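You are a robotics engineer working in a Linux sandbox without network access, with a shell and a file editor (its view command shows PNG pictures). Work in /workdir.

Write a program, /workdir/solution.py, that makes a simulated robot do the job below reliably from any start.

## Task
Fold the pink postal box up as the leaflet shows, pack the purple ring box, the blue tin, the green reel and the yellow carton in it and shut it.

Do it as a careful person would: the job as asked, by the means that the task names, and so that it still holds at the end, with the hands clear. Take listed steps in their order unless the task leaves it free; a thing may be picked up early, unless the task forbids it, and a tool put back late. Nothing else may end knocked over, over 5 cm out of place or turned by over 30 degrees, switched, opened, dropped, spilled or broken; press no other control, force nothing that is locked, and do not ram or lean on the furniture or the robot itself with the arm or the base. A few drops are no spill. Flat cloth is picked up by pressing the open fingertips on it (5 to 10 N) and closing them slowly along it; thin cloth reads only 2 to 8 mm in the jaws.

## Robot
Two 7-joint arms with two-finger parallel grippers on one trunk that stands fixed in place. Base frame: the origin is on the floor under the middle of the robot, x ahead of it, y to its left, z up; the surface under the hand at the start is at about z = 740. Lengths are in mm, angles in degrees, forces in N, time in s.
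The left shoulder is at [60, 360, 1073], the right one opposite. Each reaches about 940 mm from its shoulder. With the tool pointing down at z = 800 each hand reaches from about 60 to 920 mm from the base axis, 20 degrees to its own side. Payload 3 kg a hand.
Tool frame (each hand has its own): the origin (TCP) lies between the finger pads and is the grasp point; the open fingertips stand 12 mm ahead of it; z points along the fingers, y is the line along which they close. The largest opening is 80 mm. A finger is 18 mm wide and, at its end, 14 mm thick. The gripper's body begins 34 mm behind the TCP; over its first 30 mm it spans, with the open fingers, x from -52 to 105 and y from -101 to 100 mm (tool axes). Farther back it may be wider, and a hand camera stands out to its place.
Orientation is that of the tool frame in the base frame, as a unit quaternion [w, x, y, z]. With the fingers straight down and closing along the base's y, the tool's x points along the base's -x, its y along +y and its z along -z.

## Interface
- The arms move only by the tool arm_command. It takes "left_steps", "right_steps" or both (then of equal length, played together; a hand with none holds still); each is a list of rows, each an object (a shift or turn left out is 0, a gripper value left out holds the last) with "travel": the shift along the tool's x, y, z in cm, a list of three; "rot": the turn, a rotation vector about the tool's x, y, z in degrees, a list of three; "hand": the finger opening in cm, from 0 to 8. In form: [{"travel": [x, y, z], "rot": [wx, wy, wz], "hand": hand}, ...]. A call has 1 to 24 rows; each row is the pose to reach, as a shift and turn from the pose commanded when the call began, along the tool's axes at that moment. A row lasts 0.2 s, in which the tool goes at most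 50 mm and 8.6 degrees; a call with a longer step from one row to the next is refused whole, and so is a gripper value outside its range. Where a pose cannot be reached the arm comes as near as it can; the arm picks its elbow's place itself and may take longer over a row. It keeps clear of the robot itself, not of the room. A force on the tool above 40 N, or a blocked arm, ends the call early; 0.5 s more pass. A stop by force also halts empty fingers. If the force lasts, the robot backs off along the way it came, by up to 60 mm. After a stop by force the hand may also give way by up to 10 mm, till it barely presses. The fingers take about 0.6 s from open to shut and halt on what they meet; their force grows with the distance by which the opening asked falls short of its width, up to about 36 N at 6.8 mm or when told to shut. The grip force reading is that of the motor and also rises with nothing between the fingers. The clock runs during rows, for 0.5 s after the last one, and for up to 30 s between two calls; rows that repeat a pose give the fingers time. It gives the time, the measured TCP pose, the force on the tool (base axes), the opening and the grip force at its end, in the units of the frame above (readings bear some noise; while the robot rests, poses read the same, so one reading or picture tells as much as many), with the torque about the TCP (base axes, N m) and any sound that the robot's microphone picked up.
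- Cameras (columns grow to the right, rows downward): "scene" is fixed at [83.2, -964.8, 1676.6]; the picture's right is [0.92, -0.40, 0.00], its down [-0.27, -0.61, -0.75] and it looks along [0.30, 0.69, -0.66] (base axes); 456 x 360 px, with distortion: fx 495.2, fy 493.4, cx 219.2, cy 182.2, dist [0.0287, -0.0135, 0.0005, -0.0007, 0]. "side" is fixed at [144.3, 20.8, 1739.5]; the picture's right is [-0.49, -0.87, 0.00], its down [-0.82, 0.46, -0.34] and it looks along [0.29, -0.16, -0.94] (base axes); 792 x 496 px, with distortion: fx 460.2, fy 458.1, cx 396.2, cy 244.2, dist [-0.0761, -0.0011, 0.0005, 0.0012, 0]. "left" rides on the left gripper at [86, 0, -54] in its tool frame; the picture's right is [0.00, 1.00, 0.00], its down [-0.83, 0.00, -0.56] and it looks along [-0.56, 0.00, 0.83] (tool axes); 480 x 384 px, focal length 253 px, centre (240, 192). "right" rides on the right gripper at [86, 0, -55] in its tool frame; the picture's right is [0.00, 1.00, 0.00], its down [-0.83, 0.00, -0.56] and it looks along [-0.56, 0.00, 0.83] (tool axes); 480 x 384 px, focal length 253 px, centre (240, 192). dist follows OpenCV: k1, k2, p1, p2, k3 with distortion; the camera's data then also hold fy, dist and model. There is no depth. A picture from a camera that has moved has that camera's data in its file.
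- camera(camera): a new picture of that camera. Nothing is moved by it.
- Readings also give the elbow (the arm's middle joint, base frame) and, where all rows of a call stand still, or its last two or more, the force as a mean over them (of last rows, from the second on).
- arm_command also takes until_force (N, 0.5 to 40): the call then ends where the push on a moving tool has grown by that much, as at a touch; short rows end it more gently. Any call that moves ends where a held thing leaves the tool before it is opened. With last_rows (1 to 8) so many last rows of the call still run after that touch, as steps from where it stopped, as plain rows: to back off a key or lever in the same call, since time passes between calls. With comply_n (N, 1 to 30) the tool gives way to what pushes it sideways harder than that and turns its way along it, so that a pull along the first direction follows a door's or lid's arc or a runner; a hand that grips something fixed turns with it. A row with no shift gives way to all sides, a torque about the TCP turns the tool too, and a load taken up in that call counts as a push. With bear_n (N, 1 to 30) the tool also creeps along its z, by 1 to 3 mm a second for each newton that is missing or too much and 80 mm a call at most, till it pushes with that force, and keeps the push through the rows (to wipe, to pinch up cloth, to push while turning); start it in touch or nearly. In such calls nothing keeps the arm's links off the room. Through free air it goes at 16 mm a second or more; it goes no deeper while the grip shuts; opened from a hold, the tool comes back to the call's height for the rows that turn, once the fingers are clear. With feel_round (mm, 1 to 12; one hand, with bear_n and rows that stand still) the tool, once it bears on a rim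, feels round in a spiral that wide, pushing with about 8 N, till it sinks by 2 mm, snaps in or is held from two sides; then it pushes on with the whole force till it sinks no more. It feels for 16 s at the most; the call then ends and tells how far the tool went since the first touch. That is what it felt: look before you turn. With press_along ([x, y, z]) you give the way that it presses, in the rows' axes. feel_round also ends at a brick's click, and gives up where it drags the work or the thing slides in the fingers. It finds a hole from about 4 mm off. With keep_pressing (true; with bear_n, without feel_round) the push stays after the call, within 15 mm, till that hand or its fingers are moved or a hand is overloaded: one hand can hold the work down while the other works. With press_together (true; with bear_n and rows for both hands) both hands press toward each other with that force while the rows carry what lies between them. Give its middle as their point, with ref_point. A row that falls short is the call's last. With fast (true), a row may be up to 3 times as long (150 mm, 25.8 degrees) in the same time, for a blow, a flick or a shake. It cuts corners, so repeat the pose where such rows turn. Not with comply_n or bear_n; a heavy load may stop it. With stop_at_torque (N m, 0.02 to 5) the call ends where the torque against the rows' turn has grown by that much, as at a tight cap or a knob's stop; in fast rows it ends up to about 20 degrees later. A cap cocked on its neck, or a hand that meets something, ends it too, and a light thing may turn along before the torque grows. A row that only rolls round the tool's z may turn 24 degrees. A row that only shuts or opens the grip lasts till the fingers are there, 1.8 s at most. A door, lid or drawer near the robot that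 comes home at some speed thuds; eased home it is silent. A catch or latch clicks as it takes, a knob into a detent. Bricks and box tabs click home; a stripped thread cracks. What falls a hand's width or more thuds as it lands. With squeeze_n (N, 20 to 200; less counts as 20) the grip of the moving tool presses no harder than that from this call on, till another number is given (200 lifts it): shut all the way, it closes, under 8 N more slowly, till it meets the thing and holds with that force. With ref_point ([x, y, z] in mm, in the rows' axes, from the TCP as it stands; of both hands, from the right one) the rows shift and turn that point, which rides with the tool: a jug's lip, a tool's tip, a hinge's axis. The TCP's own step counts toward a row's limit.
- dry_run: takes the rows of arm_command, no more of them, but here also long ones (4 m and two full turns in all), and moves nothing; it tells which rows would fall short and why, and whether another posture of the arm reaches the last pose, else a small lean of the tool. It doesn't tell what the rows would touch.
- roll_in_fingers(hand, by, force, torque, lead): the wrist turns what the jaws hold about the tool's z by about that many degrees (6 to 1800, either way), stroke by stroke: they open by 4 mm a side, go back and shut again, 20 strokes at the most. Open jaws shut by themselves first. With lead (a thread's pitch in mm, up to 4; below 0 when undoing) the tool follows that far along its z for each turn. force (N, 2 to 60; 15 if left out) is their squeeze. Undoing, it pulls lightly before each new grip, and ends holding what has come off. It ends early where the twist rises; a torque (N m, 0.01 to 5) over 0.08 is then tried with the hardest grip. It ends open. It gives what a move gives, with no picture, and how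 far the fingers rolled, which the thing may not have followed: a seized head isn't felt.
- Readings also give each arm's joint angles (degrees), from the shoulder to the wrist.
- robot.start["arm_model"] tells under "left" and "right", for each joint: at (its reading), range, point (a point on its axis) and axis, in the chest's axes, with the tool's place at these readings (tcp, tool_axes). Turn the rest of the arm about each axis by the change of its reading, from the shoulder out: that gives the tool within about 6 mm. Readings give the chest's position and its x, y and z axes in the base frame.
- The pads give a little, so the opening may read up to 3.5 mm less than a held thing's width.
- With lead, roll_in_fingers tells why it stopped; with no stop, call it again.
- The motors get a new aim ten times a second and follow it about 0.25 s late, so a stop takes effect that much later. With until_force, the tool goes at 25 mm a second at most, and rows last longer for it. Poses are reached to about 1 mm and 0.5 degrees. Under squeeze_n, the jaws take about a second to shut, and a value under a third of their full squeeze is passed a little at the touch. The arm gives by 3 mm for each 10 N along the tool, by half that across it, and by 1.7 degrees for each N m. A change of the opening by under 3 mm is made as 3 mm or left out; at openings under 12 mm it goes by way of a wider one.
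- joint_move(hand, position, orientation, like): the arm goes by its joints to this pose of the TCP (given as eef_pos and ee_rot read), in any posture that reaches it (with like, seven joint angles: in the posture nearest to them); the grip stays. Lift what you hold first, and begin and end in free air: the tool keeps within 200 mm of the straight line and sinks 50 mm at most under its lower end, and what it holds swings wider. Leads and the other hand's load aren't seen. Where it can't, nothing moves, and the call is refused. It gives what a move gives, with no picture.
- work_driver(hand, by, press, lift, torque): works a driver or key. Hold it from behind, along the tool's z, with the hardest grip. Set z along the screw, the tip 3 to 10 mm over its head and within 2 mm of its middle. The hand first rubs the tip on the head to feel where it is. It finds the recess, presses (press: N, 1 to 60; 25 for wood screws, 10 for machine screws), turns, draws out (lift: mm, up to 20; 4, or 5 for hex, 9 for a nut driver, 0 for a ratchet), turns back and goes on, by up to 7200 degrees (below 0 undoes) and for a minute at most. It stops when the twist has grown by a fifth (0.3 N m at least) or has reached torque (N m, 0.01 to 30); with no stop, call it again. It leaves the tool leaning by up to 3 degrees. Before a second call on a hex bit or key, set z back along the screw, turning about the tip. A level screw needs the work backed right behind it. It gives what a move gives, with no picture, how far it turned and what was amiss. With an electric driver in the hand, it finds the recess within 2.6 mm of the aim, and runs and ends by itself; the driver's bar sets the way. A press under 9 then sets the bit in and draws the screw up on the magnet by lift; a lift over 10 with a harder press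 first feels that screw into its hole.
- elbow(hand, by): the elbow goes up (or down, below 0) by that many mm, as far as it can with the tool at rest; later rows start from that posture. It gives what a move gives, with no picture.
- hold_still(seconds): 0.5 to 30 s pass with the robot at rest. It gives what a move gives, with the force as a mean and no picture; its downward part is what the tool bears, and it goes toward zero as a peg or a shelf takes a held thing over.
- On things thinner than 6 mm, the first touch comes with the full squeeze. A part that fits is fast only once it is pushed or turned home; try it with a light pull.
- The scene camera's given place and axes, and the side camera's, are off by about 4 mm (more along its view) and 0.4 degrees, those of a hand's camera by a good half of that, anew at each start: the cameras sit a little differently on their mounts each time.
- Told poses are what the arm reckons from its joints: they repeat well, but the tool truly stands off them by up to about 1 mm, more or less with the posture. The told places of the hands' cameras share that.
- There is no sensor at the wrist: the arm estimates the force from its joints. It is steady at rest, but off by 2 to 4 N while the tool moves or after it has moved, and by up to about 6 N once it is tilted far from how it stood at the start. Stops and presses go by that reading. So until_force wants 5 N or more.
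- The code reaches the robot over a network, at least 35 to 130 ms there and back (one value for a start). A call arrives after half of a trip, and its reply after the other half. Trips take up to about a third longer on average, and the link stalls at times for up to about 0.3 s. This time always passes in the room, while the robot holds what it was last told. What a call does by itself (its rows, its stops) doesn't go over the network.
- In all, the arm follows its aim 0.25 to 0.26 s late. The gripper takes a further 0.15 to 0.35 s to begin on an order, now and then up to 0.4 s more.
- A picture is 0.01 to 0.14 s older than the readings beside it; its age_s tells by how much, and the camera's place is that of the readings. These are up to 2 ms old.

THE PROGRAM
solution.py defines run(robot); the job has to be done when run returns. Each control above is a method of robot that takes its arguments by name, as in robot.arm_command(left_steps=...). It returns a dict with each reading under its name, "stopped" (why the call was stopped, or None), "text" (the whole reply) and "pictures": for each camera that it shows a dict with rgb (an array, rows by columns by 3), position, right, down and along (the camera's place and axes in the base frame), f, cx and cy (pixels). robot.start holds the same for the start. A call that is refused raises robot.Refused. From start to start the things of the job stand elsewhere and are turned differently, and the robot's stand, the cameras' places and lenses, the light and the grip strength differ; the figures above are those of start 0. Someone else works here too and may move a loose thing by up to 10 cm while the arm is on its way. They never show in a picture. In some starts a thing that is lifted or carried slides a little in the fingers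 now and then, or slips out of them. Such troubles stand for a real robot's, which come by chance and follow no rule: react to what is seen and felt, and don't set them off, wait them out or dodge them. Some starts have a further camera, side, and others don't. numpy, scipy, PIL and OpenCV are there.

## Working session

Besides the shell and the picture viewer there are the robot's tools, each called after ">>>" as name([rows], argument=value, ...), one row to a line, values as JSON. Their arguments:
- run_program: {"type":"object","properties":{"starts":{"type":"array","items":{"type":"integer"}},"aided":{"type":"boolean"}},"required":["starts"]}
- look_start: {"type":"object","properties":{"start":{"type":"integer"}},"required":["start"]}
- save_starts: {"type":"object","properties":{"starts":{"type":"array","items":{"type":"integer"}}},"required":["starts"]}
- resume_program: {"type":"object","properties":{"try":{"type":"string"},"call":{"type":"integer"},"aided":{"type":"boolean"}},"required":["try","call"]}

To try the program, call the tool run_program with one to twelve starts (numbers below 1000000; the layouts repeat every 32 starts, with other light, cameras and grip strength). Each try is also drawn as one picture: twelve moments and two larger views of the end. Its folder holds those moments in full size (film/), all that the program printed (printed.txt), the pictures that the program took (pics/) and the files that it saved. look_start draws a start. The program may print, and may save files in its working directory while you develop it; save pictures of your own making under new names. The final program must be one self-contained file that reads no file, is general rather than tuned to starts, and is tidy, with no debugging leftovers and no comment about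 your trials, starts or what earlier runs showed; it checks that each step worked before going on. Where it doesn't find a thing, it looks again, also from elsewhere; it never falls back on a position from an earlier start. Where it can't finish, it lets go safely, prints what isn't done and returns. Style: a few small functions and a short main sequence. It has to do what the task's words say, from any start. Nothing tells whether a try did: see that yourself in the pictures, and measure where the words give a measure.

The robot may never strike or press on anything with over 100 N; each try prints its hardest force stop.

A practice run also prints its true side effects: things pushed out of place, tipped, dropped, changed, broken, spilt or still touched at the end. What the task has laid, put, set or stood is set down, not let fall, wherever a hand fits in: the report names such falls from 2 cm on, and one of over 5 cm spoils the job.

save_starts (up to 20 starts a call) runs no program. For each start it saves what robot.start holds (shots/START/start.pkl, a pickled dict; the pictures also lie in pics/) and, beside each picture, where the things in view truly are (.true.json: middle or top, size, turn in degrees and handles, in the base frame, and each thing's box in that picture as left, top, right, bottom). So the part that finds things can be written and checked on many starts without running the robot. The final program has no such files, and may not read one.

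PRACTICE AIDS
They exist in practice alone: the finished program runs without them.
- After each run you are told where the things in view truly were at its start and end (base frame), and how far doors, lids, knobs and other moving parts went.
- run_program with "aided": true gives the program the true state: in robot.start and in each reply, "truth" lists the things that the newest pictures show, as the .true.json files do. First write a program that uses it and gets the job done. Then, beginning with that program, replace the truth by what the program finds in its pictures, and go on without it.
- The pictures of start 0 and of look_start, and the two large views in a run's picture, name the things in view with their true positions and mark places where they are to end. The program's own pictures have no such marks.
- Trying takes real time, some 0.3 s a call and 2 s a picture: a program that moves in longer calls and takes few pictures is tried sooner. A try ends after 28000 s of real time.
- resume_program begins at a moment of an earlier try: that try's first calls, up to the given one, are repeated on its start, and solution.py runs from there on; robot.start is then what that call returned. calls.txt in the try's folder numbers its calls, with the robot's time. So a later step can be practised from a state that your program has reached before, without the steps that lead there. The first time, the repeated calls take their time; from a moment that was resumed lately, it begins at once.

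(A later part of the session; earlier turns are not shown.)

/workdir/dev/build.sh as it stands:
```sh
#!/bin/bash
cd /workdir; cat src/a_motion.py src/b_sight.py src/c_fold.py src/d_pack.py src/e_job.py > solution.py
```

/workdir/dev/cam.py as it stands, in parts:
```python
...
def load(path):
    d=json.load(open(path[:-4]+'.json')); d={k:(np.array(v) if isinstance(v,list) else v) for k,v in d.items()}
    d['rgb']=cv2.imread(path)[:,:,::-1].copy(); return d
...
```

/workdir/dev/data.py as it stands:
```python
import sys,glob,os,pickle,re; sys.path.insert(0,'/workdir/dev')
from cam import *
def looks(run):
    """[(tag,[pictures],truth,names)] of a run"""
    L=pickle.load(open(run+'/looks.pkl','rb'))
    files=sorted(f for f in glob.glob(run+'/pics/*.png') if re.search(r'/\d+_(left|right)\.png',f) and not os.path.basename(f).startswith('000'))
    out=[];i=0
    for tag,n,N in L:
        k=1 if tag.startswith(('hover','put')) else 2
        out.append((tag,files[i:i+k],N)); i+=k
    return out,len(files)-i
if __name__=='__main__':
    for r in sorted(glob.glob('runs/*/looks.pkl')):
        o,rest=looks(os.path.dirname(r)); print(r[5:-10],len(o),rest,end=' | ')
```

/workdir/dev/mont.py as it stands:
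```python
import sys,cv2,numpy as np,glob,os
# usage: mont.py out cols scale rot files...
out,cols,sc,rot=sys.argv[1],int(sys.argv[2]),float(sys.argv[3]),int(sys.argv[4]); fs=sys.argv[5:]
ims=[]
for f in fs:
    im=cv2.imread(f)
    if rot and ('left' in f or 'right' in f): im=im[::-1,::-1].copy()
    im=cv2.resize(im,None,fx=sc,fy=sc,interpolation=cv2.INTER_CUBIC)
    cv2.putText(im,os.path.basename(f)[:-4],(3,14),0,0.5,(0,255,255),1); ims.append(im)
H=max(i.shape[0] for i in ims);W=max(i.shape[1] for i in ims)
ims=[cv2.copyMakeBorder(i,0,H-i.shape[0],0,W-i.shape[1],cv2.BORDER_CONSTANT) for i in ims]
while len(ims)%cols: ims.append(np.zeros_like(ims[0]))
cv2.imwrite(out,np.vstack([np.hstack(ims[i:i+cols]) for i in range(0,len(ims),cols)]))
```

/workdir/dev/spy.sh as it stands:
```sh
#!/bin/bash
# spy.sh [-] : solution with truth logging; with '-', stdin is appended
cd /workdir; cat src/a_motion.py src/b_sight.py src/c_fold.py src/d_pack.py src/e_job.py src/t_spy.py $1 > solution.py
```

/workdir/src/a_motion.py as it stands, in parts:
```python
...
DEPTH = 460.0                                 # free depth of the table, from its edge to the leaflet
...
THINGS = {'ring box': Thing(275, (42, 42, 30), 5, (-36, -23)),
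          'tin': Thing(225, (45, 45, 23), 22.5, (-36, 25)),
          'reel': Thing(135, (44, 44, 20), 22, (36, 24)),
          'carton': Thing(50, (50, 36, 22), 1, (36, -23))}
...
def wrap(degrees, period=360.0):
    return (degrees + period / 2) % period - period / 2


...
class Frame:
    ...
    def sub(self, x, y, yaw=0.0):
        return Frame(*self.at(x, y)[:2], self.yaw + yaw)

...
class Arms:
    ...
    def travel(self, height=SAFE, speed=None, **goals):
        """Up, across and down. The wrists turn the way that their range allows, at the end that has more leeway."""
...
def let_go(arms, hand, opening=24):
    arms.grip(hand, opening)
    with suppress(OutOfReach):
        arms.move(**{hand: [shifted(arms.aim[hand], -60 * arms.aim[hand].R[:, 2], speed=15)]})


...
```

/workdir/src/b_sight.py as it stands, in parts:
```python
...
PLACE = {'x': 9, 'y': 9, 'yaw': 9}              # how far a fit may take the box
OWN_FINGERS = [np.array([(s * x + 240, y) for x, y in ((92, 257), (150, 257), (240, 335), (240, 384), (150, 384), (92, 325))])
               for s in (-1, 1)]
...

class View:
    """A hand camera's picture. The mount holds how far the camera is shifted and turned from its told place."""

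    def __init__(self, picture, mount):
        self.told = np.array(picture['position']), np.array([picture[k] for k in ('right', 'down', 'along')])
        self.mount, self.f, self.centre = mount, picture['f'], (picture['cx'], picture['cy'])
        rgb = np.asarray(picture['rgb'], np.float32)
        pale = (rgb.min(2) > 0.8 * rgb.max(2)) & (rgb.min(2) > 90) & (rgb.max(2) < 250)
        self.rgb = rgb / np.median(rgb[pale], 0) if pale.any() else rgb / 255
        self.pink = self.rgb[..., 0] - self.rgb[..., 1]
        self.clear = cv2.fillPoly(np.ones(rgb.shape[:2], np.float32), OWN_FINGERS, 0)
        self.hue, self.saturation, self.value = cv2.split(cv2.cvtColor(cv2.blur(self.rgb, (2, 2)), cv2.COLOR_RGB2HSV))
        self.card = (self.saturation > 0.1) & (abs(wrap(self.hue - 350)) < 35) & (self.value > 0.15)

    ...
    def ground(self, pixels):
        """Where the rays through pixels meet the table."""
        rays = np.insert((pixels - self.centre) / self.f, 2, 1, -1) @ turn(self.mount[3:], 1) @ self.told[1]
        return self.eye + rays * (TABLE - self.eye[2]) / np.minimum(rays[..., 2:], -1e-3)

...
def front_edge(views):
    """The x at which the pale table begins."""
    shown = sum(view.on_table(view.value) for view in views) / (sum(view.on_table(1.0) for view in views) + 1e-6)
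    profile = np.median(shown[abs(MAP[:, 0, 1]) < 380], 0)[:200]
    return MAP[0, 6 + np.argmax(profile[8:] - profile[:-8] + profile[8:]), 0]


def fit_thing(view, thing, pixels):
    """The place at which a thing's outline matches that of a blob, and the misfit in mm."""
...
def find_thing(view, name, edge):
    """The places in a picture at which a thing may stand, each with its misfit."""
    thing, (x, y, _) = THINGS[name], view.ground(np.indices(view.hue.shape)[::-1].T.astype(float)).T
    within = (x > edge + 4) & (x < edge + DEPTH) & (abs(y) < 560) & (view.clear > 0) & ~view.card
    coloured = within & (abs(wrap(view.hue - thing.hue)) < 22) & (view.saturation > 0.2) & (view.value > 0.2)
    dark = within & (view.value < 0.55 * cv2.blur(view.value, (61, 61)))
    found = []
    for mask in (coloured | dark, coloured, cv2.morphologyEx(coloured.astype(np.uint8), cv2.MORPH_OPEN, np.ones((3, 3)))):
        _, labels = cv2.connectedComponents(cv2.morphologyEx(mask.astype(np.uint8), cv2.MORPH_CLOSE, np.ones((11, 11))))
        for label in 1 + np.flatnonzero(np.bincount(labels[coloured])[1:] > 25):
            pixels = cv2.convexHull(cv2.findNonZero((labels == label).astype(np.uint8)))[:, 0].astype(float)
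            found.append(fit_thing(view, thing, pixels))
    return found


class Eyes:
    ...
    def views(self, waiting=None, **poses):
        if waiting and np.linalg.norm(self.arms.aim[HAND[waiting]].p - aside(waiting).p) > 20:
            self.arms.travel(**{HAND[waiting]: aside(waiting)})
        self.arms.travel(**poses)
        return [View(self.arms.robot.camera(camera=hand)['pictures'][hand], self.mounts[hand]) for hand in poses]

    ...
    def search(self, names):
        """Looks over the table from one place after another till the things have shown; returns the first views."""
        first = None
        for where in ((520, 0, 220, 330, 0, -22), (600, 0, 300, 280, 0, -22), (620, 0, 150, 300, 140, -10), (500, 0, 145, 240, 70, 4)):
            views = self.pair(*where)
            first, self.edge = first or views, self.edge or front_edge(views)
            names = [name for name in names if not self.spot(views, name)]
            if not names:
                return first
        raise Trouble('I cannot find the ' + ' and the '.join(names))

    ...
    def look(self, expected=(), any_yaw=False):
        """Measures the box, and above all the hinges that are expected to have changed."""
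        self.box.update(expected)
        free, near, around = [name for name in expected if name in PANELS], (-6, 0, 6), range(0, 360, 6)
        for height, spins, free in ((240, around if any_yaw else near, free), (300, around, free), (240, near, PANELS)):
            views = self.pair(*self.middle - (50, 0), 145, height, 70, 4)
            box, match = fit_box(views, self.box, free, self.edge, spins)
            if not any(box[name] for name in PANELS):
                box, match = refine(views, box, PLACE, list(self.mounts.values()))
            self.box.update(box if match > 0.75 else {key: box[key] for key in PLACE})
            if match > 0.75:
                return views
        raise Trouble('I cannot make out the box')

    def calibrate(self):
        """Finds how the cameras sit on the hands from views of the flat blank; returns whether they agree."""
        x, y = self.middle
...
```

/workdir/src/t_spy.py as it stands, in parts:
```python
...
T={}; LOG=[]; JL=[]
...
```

View /tmp/m.png

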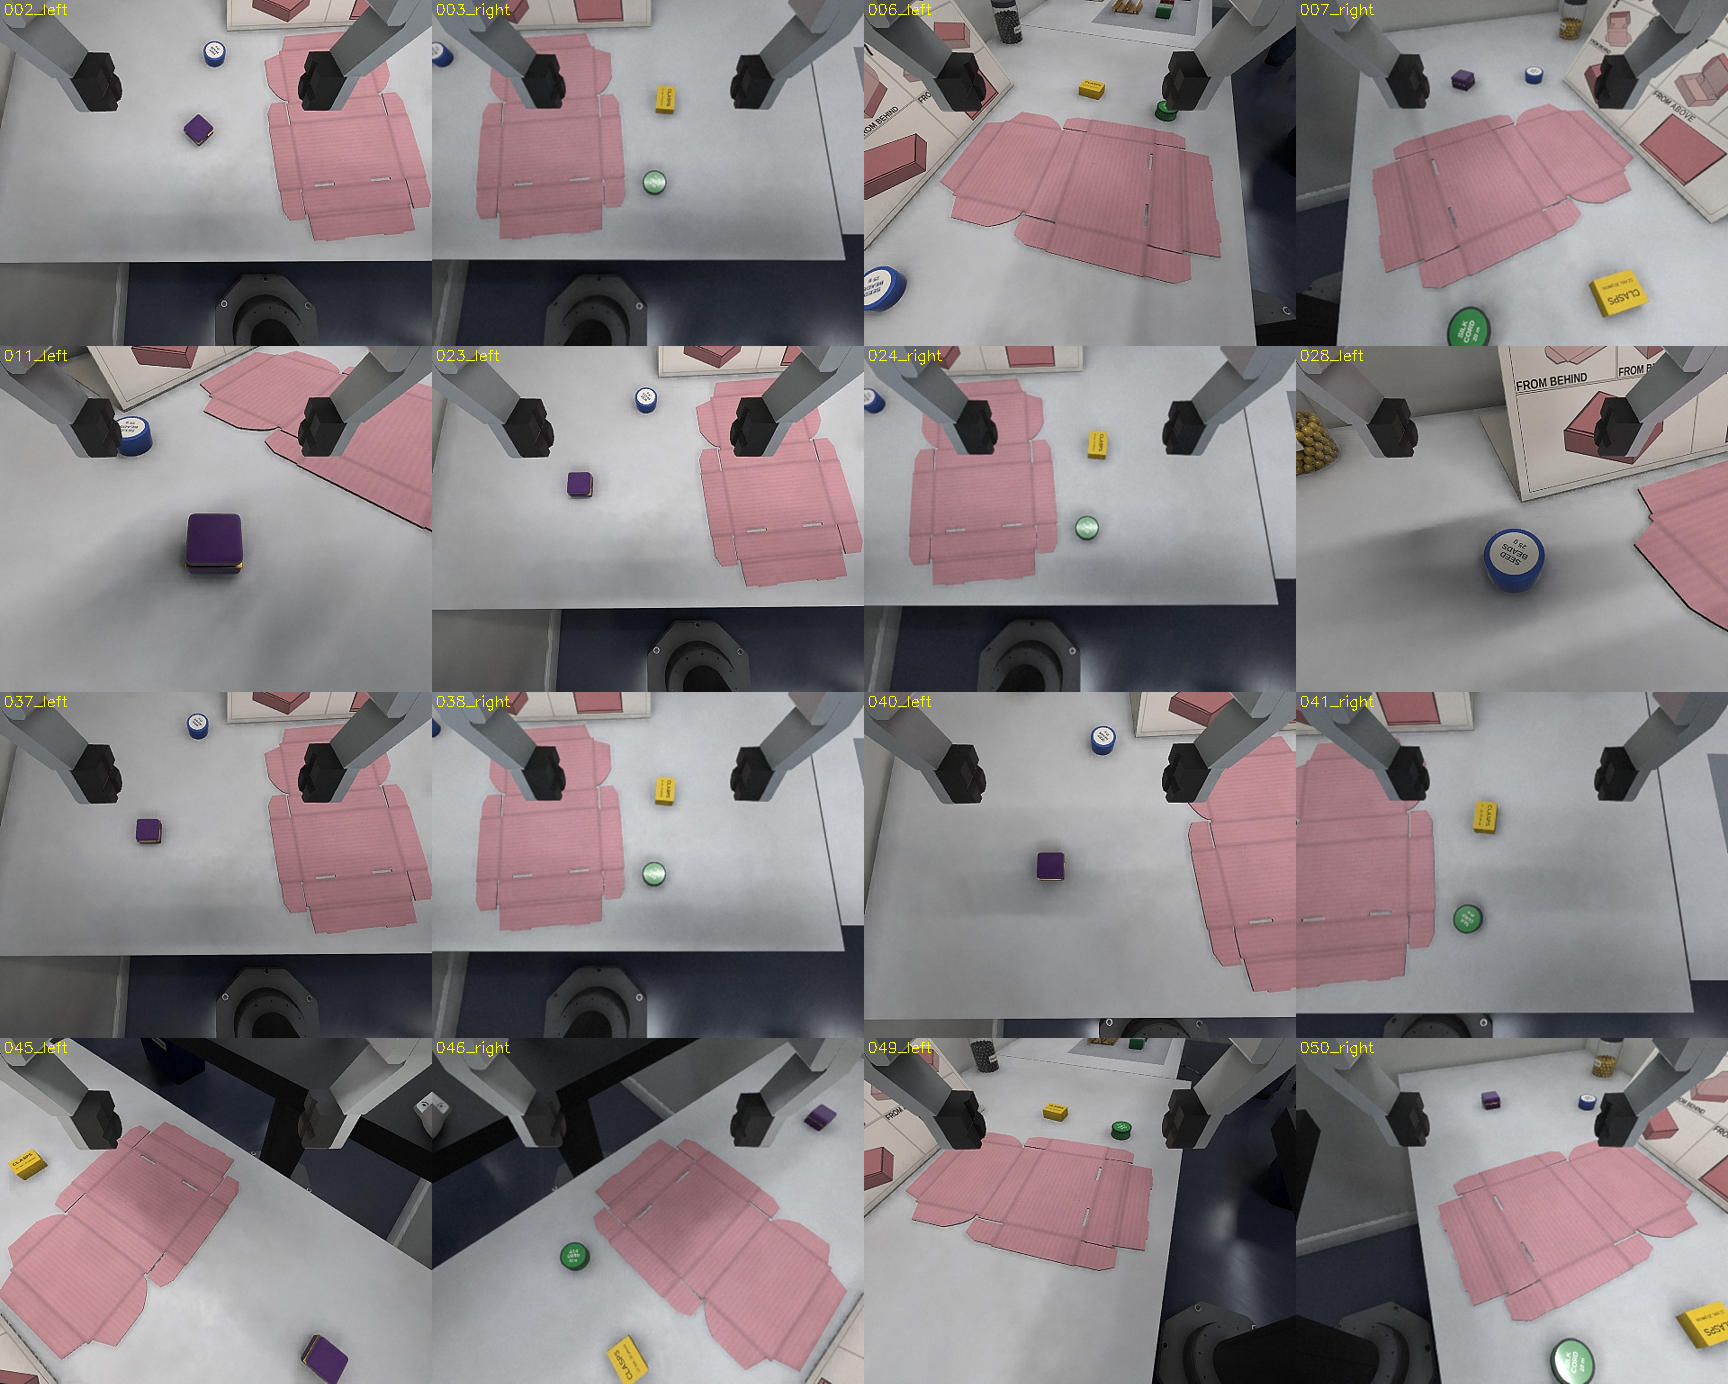

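```bash
cd /workdir; cat > /tmp/a.py <<'E'
import glob,cv2,numpy as np,random,collections
np.set_printoptions(suppress=True,precision=2,linewidth=200)
fs=[f for f in glob.glob('runs/0[789]*/pics/*.png')+glob.glob('shots/*/pics/*.png') if f.endswith(('left.png','right.png'))]
print(len(fs)); random.seed(1); random.shuffle(fs)
R=collections.defaultdict(list); out=[]
for f in fs[:3000]:
    rgb=cv2.imread(f)[:,:,::-1].astype(np.float32)
    pale = (rgb.min(2) > 0.8 * rgb.max(2)) & (rgb.min(2) > 90) & (rgb.max(2) < 250)
    old=np.median(rgb[pale],0) if pale.any() else np.ones(3)*255
    s=cv2.blur(rgb,(5,5))
    bright=s[(s[...,1]>0.6*np.percentile(s[...,1],95))&(s.max(2)<250)]
    red=bright[:,0]/bright[:,1]
    new=np.median(bright[red<1.1*np.percentile(red,15)],0)
    d=abs(np.log((new/new[1])/(old/old[1]))).max()
    out.append((d,f,old,new)); R[f.split('/')[1].split('start')[-1],f[-8:-4]].append(np.r_[new[[0,2]]/new[1],new[1],new[1]/old[1]])
out.sort(key=lambda o:-o[0])
for o in out[:25]: print('%.3f'%o[0],*o[1:])
print(np.percentile([o[0] for o in out],[50,90,99]))
A=np.vstack([np.array(v) for v in R.values()]); print(A.min(0),A.max(0),np.percentile(A,[1,50,99],0))
print(sorted([(round(float(np.ptp(np.array(v)[:,0])),2),k) for k,v in R.items()])[-10:])
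E
python /tmp/a.py
```

```text
2298
0.286 runs/092_start50/pics/018_left.png [160. 133. 158.] [137.48 152.08 173.48]
0.280 runs/092_start50/pics/000_left.png [146. 122. 145.] [132.48 146.52 167.24]
0.265 runs/092_start50/pics/048_left.png [166. 140. 165.] [159.76 175.68 198.08]
0.264 runs/092_start50/pics/034_left.png [178. 150. 178.] [176.8  194.   218.96]
0.263 runs/092_start50/pics/010_left.png [173. 146. 172.] [171.6  188.34 212.2 ]
0.262 runs/092_start50/pics/002_left.png [155. 132. 156.] [141.6  156.64 178.84]
0.255 runs/092_start50/pics/062_left.png [173. 147. 173.] [166.16 182.28 205.48]
0.249 runs/092_start50/pics/030_left.png [160. 138. 163.] [148.56 164.28 187.4 ]
0.193 runs/091_start4/pics/058_left.png [201. 179. 196.] [194.94 210.46 223.12]
0.188 runs/091_start4/pics/081_left.png [202. 182. 201.] [180.96 196.68 208.2 ]
0.169 runs/091_start4/pics/069_left.png [201. 184. 201.] [196.56 213.12 227.48]
0.149 runs/092_start50/pics/037_left.png [146. 139. 155.] [132.32 146.2  166.68]
0.131 runs/091_start2/pics/096_right.png [179. 171. 184.] [175.52 191.08 200.24]
0.130 runs/091_start4/pics/104_left.png [195. 186. 204.] [194.96 211.8  227.76]
0.114 runs/091_start4/pics/176_left.png [195. 188. 203.] [195.72 211.52 225.2 ]
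0.113 runs/091_start2/pics/129_right.png [193. 188. 201.] [193.36 210.88 222.8 ]
0.111 runs/091_start4/pics/149_left.png [191. 185. 199.] [191.   206.64 219.16]
0.109 runs/091_start4/pics/073_left.png [201. 196. 216.] [192.32 209.2  224.96]
0.109 runs/091_start2/pics/141_right.png [193. 189. 202.] [193.6  211.48 223.4 ]
0.103 runs/091_start4/pics/046_left.png [197. 193. 208.] [197.3  214.36 230.44]
0.103 runs/091_start4/pics/000_left.png [200. 196. 214.] [190.4  206.84 222.4 ]
0.103 shots/4/pics/000_left.png [200. 196. 214.] [190.4  206.84 222.4 ]
0.097 runs/091_start2/pics/104_right.png [192. 190. 202.] [192.76 210.16 221.6 ]
0.093 runs/091_start4/pics/128_left.png [193. 191. 209.] [195.6  212.48 228.56]
0.093 runs/091_start4/pics/170_left.png [195. 193. 211.] [197.88 214.96 231.16]
[0.   0.01 0.09]
[  0.9    0.94 124.92   0.97] [  1.06   1.14 230.84   1.34] [[  0.92   0.95 137.84   0.99]
 [  0.99   1.03 180.92   1.02]
 [  1.05   1.1  223.65   1.13]]
[(0.02, ('11', 'left')), (0.02, ('12', 'left')), (0.02, ('16', 'ight')), (0.02, ('21', 'ight')), (0.02, ('21', 'left')), (0.02, ('25', 'ight')), (0.02, ('27', 'ight')), (0.02, ('42', 'ight')), (0.02, ('46', 'ight')), (0.02, ('47', 'ight'))]
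```

```bash
cd /workdir; python - <<'E'
import sys; sys.path.insert(0,'dev'); from ed import sub
sub('b_sight.py','''class View:
''','''def whitened(rgb):
    """The picture scaled so that the table, the least red of the large bright surfaces, is white."""
    smooth = cv2.blur(rgb, (5, 5)).reshape(-1, 3) + 1
    bright = smooth[(smooth[:, 1] > 0.6 * np.percentile(smooth[:, 1], 95)) & (smooth.max(1) < 250)]
    if not len(bright):
        return rgb / 255
    red = bright[:, 0] / bright[:, 1]
    return rgb / np.median(bright[red < 1.1 * np.percentile(red, 15)], 0)


class View:
''','''        rgb = np.asarray(picture['rgb'], np.float32)
        pale = (rgb.min(2) > 0.8 * rgb.max(2)) & (rgb.min(2) > 90) & (rgb.max(2) < 250)
        self.rgb = rgb / np.median(rgb[pale], 0) if pale.any() else rgb / 255
        self.pink = self.rgb[..., 0] - self.rgb[..., 1]
        self.clear = cv2.fillPoly(np.ones(rgb.shape[:2], np.float32), OWN_FINGERS, 0)
        self.hue, self.saturation, self.value = cv2.split(cv2.cvtColor(cv2.blur(self.rgb, (2, 2)), cv2.COLOR_RGB2HSV))
''','''        rgb = whitened(np.asarray(picture['rgb'], np.float32))
        self.pink = rgb[..., 0] - rgb[..., 1]
        self.clear = cv2.fillPoly(np.ones(rgb.shape[:2], np.float32), OWN_FINGERS, 0)
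        self.hue, self.saturation, self.value = cv2.split(cv2.cvtColor(cv2.blur(rgb, (2, 2)), cv2.COLOR_RGB2HSV))
''','(x < edge + DEPTH) & (abs(y) < 560)','(x < edge + DEPTH + 90) & (abs(y) < 580)',
'(600, 0, 300, 280, 0, -22), (620','(680, 0, 300, 300, 0, -22), (620',
'''        self.arms.travel(**poses)
        return [View''','''        with suppress(OutOfReach):
            self.arms.travel(**poses)
        return [View''',
'''            self.box.update(box if match > 0.75 else {key: box[key] for key in PLACE})
            if match > 0.75:
                return views
''','''            if match > 0.75:
                self.box = box
                return views
            if match > 0.25:
                self.box.update({key: box[key] for key in PLACE})
''')
E
cat > dev/replay.py <<'E'
# replay.py runs... : item finding on recorded views with the current code
import sys,glob,pickle,re,os
exec(open('/workdir/dev/v.py').read().split('EDGE=')[0])
LONG={'ring box':'purple ring box','tin':'blue tin','reel':'green reel','carton':'yellow carton'}
def recorded(run):
    L=pickle.load(open(run+'/views.pkl','rb'))
    files=sorted(f for f in glob.glob(run+'/pics/*.png') if re.search(r'/\d+_(left|right)\.png',f) and not os.path.basename(f).startswith('000'))
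    i=0
    for stack,n,hands,N,S in L:
        fs=files[i:i+len(hands)]; i+=len(hands)
        yield stack,n,fs,[View(load(f),S['mounts'][h]) for f,h in zip(fs,hands)],N,S
if __name__=='__main__':
  for run in sys.argv[1:]:
    out=[]; edge=None
    for stack,n,fs,V,N,S in recorded(run):
        if not('search' in stack or 'approach' in stack or len(V)==1): continue
        edge=S['edge'] or front_edge(V)
        for name,l in LONG.items():
            c=sorted([c for v in V for c in find_thing(v,name,edge)],key=lambda c:c[1])
            if l not in N:
                if c and c[0][1]<3.5: out.append('#%d %s ghost %s m%.1f'%(n,name,c[0][0].origin[:2].round(),c[0][1]))
                continue
            bad=[x for x in c if np.linalg.norm(x[0].origin[:2]-N[l]['centre'][:2])>40]
            if bad and bad[0][1]<4.5: out.append('#%d %s wrong %s m%.1f (best %.1f)'%(n,name,bad[0][0].origin[:2].round(),bad[0][1],c[0][1]))
            if 'search' in stack and (not c or c[0][1]>3.5) and name in ('tin',) and run.endswith('46'): out.append('#%d %s miss'%(n,name))
    print(run,edge,'; '.join(out),flush=True)
E
nproc; ls -d runs/09[12]* runs/089* | xargs -P 8 -n 1 env OMP_NUM_THREADS=1 python dev/replay.py
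```

```text
2
runs/089_start25 502.0 #3 tin wrong [ 522. -545.] m3.3 (best 2.3); #19 tin wrong [ 522. -542.] m2.9 (best 2.8); #22 tin wrong [ 526. -543.] m3.2 (best 1.1); #35 tin wrong [ 522. -542.] m3.1 (best 2.1)
runs/089_start1 404.0 #3 tin wrong [ 428. -545.] m3.0 (best 0.9); #19 tin wrong [ 427. -542.] m3.0 (best 1.0); #32 tin wrong [ 428. -543.] m3.0 (best 1.0); #48 tin wrong [ 427. -543.] m3.0 (best 1.0)
runs/089_start3 400.0 #3 tin wrong [ 427. -544.] m3.4 (best 2.3); #19 tin wrong [ 425. -543.] m3.0 (best 0.9); #32 tin wrong [ 425. -544.] m2.9 (best 0.8); #32 carton wrong [592. 325.] m4.3 (best 0.8); #50 tin wrong [ 425. -544.] m2.9 (best 0.9); #359 tin wrong [ 418. -542.] m3.8 (best 3.8)
runs/091_start2 398.0 
runs/091_start1 404.0 #3 tin wrong [ 428. -545.] m3.0 (best 0.9); #19 tin wrong [ 427. -542.] m3.1 (best 1.1); #32 tin wrong [ 427. -543.] m3.0 (best 1.0); #48 tin wrong [ 427. -542.] m3.0 (best 1.0)
runs/089_start19 460.0 
runs/089_start12 402.0 #3 tin wrong [ 427. -545.] m3.4 (best 2.8); #19 tin wrong [ 427. -543.] m3.0 (best 2.9); #34 tin wrong [ 428. -542.] m2.9 (best 2.9); #333 tin wrong [ 425. -544.] m3.0 (best 2.4)
runs/089_start11 300.0 
runs/091_start25 502.0 #3 tin wrong [ 522. -545.] m3.3 (best 2.3); #19 tin wrong [ 522. -541.] m3.1 (best 2.3); #22 tin wrong [ 527. -543.] m3.1 (best 1.1); #35 tin wrong [ 522. -543.] m2.9 (best 2.8)
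runs/091_start4 400.0 
runs/092_start39 350.0 
runs/092_start42 350.0 #3 tin wrong [ 377. -544.] m3.6 (best 1.1); #19 tin wrong [ 377. -544.] m3.9 (best 1.1); #32 tin wrong [ 377. -543.] m3.8 (best 1.1)
runs/092_start46 400.0 #3 carton wrong [639. 252.] m2.4 (best 1.2); #33 carton wrong [623. 349.] m2.4 (best 0.8); #37 tin miss; #40 tin miss
runs/091_start5 348.0 #3 tin wrong [ 376. -544.] m4.2 (best 1.0); #17 tin wrong [ 377. -542.] m4.2 (best 1.1); #56 tin wrong [ 377. -542.] m4.0 (best 1.0); #355 tin wrong [ 378. -543.] m4.4 (best 2.3)
runs/091_start6 402.0 #19 tin wrong [ 428. -541.] m3.2 (best 3.0); #22 tin wrong [ 433. -544.] m4.4 (best 1.3); #35 tin wrong [ 425. -543.] m2.8 (best 2.8); #359 tin wrong [ 424. -541.] m3.0 (best 2.4)
runs/092_start41 458.0 
runs/092_start40 402.0 
runs/092_start47 354.0 
runs/092_start50 402.0 
runs/092_start49 400.0 
```

```bash
cd /workdir; cat > /tmp/b.py <<'E'
exec(open('/workdir/dev/replay.py').read().split("if __name__")[0])
def cands(view,name,edge):
    thing, (x, y, _) = THINGS[name], view.ground(np.indices(view.hue.shape)[::-1].T.astype(float)).T
    within = (x > edge + 4) & (x < edge + DEPTH + 90) & (abs(y) < 580) & (view.clear > 0) & ~view.card
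    coloured = within & (abs(wrap(view.hue - thing.hue)) < 22) & (view.saturation > 0.2) & (view.value > 0.2)
    dark = within & (view.value < 0.55 * cv2.blur(view.value, (61, 61)))
    for k,mask in enumerate((coloured | dark, coloured, cv2.morphologyEx(coloured.astype(np.uint8), cv2.MORPH_OPEN, np.ones((3, 3))))):
        _, labels = cv2.connectedComponents(cv2.morphologyEx(mask.astype(np.uint8), cv2.MORPH_CLOSE, np.ones((11, 11))))
        for label in 1 + np.flatnonzero(np.bincount(labels[coloured])[1:] > 25):
            hull = cv2.convexHull(cv2.findNonZero((labels == label).astype(np.uint8)))
            p,m=fit_thing(view, thing, hull[:, 0].astype(float)); c=coloured&(labels==label)
            yield p,m,k,c.sum()/(cv2.contourArea(hull)+1),np.median(view.saturation[c]),np.median(view.value[c]),np.median(view.hue[c]),c.sum()
R=[]
for run in sys.argv[2:]:
    for stack,n,fs,V,N,S in recorded(run):
        if not('search' in stack or 'approach' in stack or len(V)==1): continue
        edge=S['edge'] or front_edge(V)
        for name,l in LONG.items():
            for f,v in zip(fs,V):
                for p,m,*r in cands(v,name,edge):
                    if m<6: R.append((f,name,np.linalg.norm(p.origin[:2]-N[l]['centre'][:2]) if l in N else 999,*p.origin[:2],m,*r))
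pickle.dump(R,open(sys.argv[1],'wb'))
E
(OMP_NUM_THREADS=1 python /tmp/b.py /tmp/r1.pkl runs/092* runs/089_start12 & OMP_NUM_THREADS=1 python /tmp/b.py /tmp/r2.pkl runs/091* runs/089_start1[19] runs/089_start3; wait)
cat > /tmp/c.py <<'E'
import pickle,numpy as np
np.set_printoptions(suppress=True,precision=2,linewidth=200)
R=pickle.load(open('/tmp/r1.pkl','rb'))+pickle.load(open('/tmp/r2.pkl','rb'))
for name in ('ring box','tin','reel','carton'):
    for tag,sel in (('right',lambda r:r[2]<15 and r[5]<3.5),('wrong',lambda r:r[2]>40)):
        A=np.array([r[5:] for r in R if r[1]==name and sel(r)])
        print(name,tag,len(A))
        if len(A): print(np.percentile(A,[0,2,50,98,100],0))
print([r[0] for r in R if r[1]=='tin' and r[2]>40][:3])
E
python /tmp/c.py; python dev/mont.py /tmp/m.png 2 1.2 1 runs/089_start12/pics/003_right.png runs/089_start25/pics/003_right.png
```

```text
ring box right 402
[[   0.59    0.      0.75    0.32    0.33  271.8   218.  ]
 [   0.62    0.      0.83    0.45    0.35  272.09  523.1 ]
 [   1.47    1.      1.01    0.5     0.46  274.14  987.  ]
 [   3.34    2.      1.06    0.53    0.61  276.4  3662.3 ]
 [   3.49    2.      1.06    0.54    0.65  277.02 3827.  ]]
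ring box wrong 0
tin right 436
[[   0.43    0.      0.27    0.26    0.43  223.25  119.  ]
 [   0.45    0.      0.29    0.3     0.44  223.55  163.  ]
 [   0.84    1.      0.41    0.48    0.56  225.61  652.5 ]
 [   3.01    2.      0.7     0.58    0.84  228.1  1700.6 ]
 [   3.34    2.      0.89    0.61    0.87  231.98 2095.  ]]
tin wrong 85
[[   2.83    0.      0.07    0.22    0.2   222.4    54.  ]
 [   2.92    0.      0.41    0.22    0.2   222.51  313.  ]
 [   3.4     1.      1.      0.28    0.25  224.22  794.  ]
 [   5.24    2.      1.06    0.3     0.31  227.94 4089.56]
 [   5.9     2.      1.06    0.3     0.32  227.95 4095.  ]]
reel right 450
[[   0.25    0.      0.35    0.24    0.42  124.37  152.  ]
 [   0.29    0.      0.5     0.26    0.44  125.72  275.9 ]
 [   1.02    1.      0.93    0.45    0.68  132.2   706.  ]
 [   3.14    2.      1.05    0.57    0.9   134.82 2594.2 ]
 [   3.38    2.      1.06    0.59    1.03  135.21 2666.  ]]
reel wrong 0
carton right 374
[[   0.3     0.      0.87    0.65    0.66   45.86  461.  ]
 [   0.3     0.      0.95    0.66    0.71   46.02  666.46]
 [   0.76    1.      1.02    0.71    1.     46.61  988.  ]
 [   2.89    2.      1.05    0.75    1.18   48.16 4592.  ]
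 [   3.3     2.      1.06    0.78    1.28   48.41 5778.  ]]
carton wrong 6
[[  2.37   0.     0.04   0.26   0.39  31.89  28.  ]
 [  2.38   0.     0.04   0.26   0.39  32.11  28.1 ]
 [  4.5    0.     0.08   0.31   0.82  34.74  45.5 ]
 [  5.58   0.     0.11   0.44   0.9   36.3  172.4 ]
 [  5.61   0.     0.11   0.44   0.91  36.37 176.  ]]
['runs/092_start42/pics/003_right.png', 'runs/092_start42/pics/003_right.png', 'runs/092_start42/pics/024_right.png']
```

View /tmp/m.png

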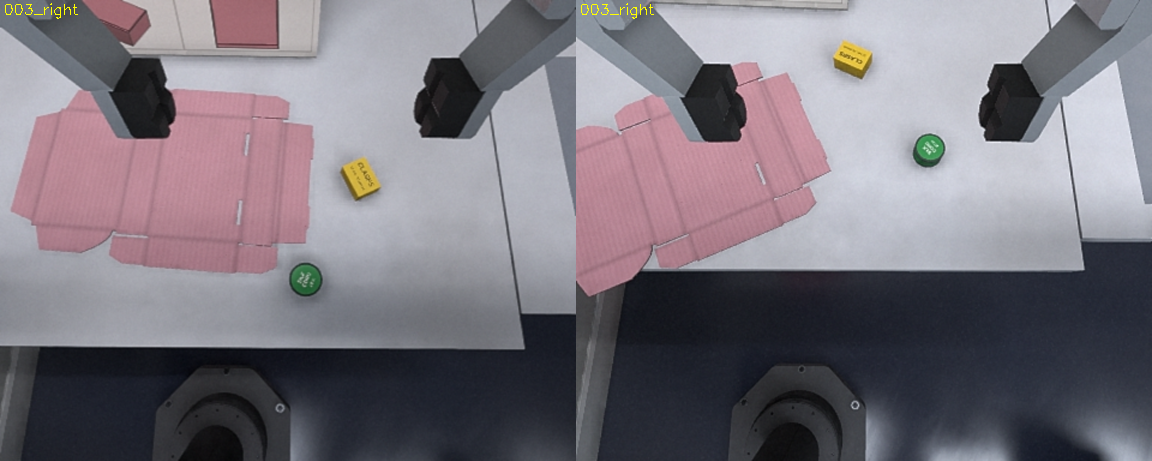

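```bash
cd /workdir; sed -i 's/yield p,m,k,c.sum()\/(cv2.contourArea(hull)+1),/yield p,m,k,*[(c\&(view.saturation*view.value>t)).sum()\/(cv2.contourArea(hull)+1) for t in (0.1,0.12,0.14)],/' /tmp/b.py
(OMP_NUM_THREADS=1 python /tmp/b.py /tmp/r1.pkl runs/092* runs/089_start12 & OMP_NUM_THREADS=1 python /tmp/b.py /tmp/r2.pkl runs/091* runs/089_start1[19] runs/089_start3; wait); python /tmp/c.py
```

```text
ring box right 402
[[   0.59    0.      0.67    0.59    0.47    0.32    0.33  271.8   218.  ]
 [   0.62    0.      0.79    0.78    0.74    0.45    0.35  272.09  523.1 ]
 [   1.47    1.      0.99    0.96    0.92    0.5     0.46  274.14  987.  ]
 [   3.34    2.      1.05    1.04    1.01    0.53    0.61  276.4  3662.3 ]
 [   3.49    2.      1.06    1.06    1.05    0.54    0.65  277.02 3827.  ]]
ring box wrong 0
tin right 436
[[   0.43    0.      0.27    0.27    0.26    0.26    0.43  223.25  119.  ]
 [   0.45    0.      0.29    0.29    0.27    0.3     0.44  223.55  163.  ]
 [   0.84    1.      0.4     0.39    0.38    0.48    0.56  225.61  652.5 ]
 [   3.01    2.      0.69    0.67    0.65    0.58    0.84  228.1  1700.6 ]
 [   3.34    2.      0.89    0.85    0.81    0.61    0.87  231.98 2095.  ]]
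tin wrong 85
[[   2.83    0.      0.      0.      0.      0.22    0.2   222.4    54.  ]
 [   2.92    0.      0.      0.      0.      0.22    0.2   222.51  313.  ]
 [   3.4     1.      0.      0.      0.      0.28    0.25  224.22  794.  ]
 [   5.24    2.      0.      0.      0.      0.3     0.31  227.94 4089.56]
 [   5.9     2.      0.      0.      0.      0.3     0.32  227.95 4095.  ]]
reel right 450
[[   0.25    0.      0.33    0.32    0.28    0.24    0.42  124.37  152.  ]
 [   0.29    0.      0.44    0.42    0.4     0.26    0.44  125.72  275.9 ]
 [   1.02    1.      0.86    0.82    0.78    0.45    0.68  132.2   706.  ]
 [   3.14    2.      1.03    1.      0.96    0.57    0.9   134.82 2594.2 ]
 [   3.38    2.      1.05    1.02    0.99    0.59    1.03  135.21 2666.  ]]
reel wrong 0
carton right 374
[[   0.3     0.      0.87    0.87    0.87    0.65    0.66   45.86  461.  ]
 [   0.3     0.      0.95    0.95    0.95    0.66    0.71   46.02  666.46]
 [   0.76    1.      1.02    1.02    1.02    0.71    1.     46.61  988.  ]
 [   2.89    2.      1.05    1.05    1.05    0.75    1.18   48.16 4592.  ]
 [   3.3     2.      1.06    1.06    1.06    0.78    1.28   48.41 5778.  ]]
carton wrong 6
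[[  2.37   0.     0.04   0.03   0.03   0.26   0.39  31.89  28.  ]
 [  2.38   0.     0.04   0.03   0.03   0.26   0.39  32.11  28.1 ]
 [  4.5    0.     0.08   0.07   0.06   0.31   0.82  34.74  45.5 ]
 [  5.58   0.     0.11   0.1    0.1    0.44   0.9   36.3  172.4 ]
 [  5.61   0.     0.11   0.11   0.1    0.44   0.91  36.37 176.  ]]
['runs/092_start42/pics/003_right.png', 'runs/092_start42/pics/003_right.png', 'runs/092_start42/pics/024_right.png']
```

```bash
cd /workdir; python - <<'E'
import sys; sys.path.insert(0,'dev'); from ed import sub
sub('b_sight.py','''    found = []
''','''    vivid, found = coloured & (view.saturation * view.value > 0.12), []
''','''        for label in 1 + np.flatnonzero(np.bincount(labels[coloured])[1:] > 25):
            pixels = cv2.convexHull(cv2.findNonZero((labels == label).astype(np.uint8)))[:, 0].astype(float)
            found.append(fit_thing(view, thing, pixels))
''','''        counts = np.bincount(labels[vivid])
        for label in 1 + np.flatnonzero(counts[1:] > 25):
            hull = cv2.convexHull(cv2.findNonZero((labels == label).astype(np.uint8)))
            if counts[label] > 0.17 * cv2.contourArea(hull):
                found.append(fit_thing(view, thing, hull[:, 0].astype(float)))
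''')
E
ls -d runs/092* runs/089_start12 runs/091_start25 | xargs -P 2 -n 1 env OMP_NUM_THREADS=1 python dev/replay.py; bash dev/spy.sh
```

```text
runs/091_start25 502.0 
runs/089_start12 402.0 
runs/092_start39 350.0 
runs/092_start40 402.0 
runs/092_start41 458.0 
runs/092_start42 350.0 
runs/092_start46 400.0 #37 tin miss; #40 tin miss
runs/092_start47 354.0 
runs/092_start50 402.0 
runs/092_start49 400.0 
```

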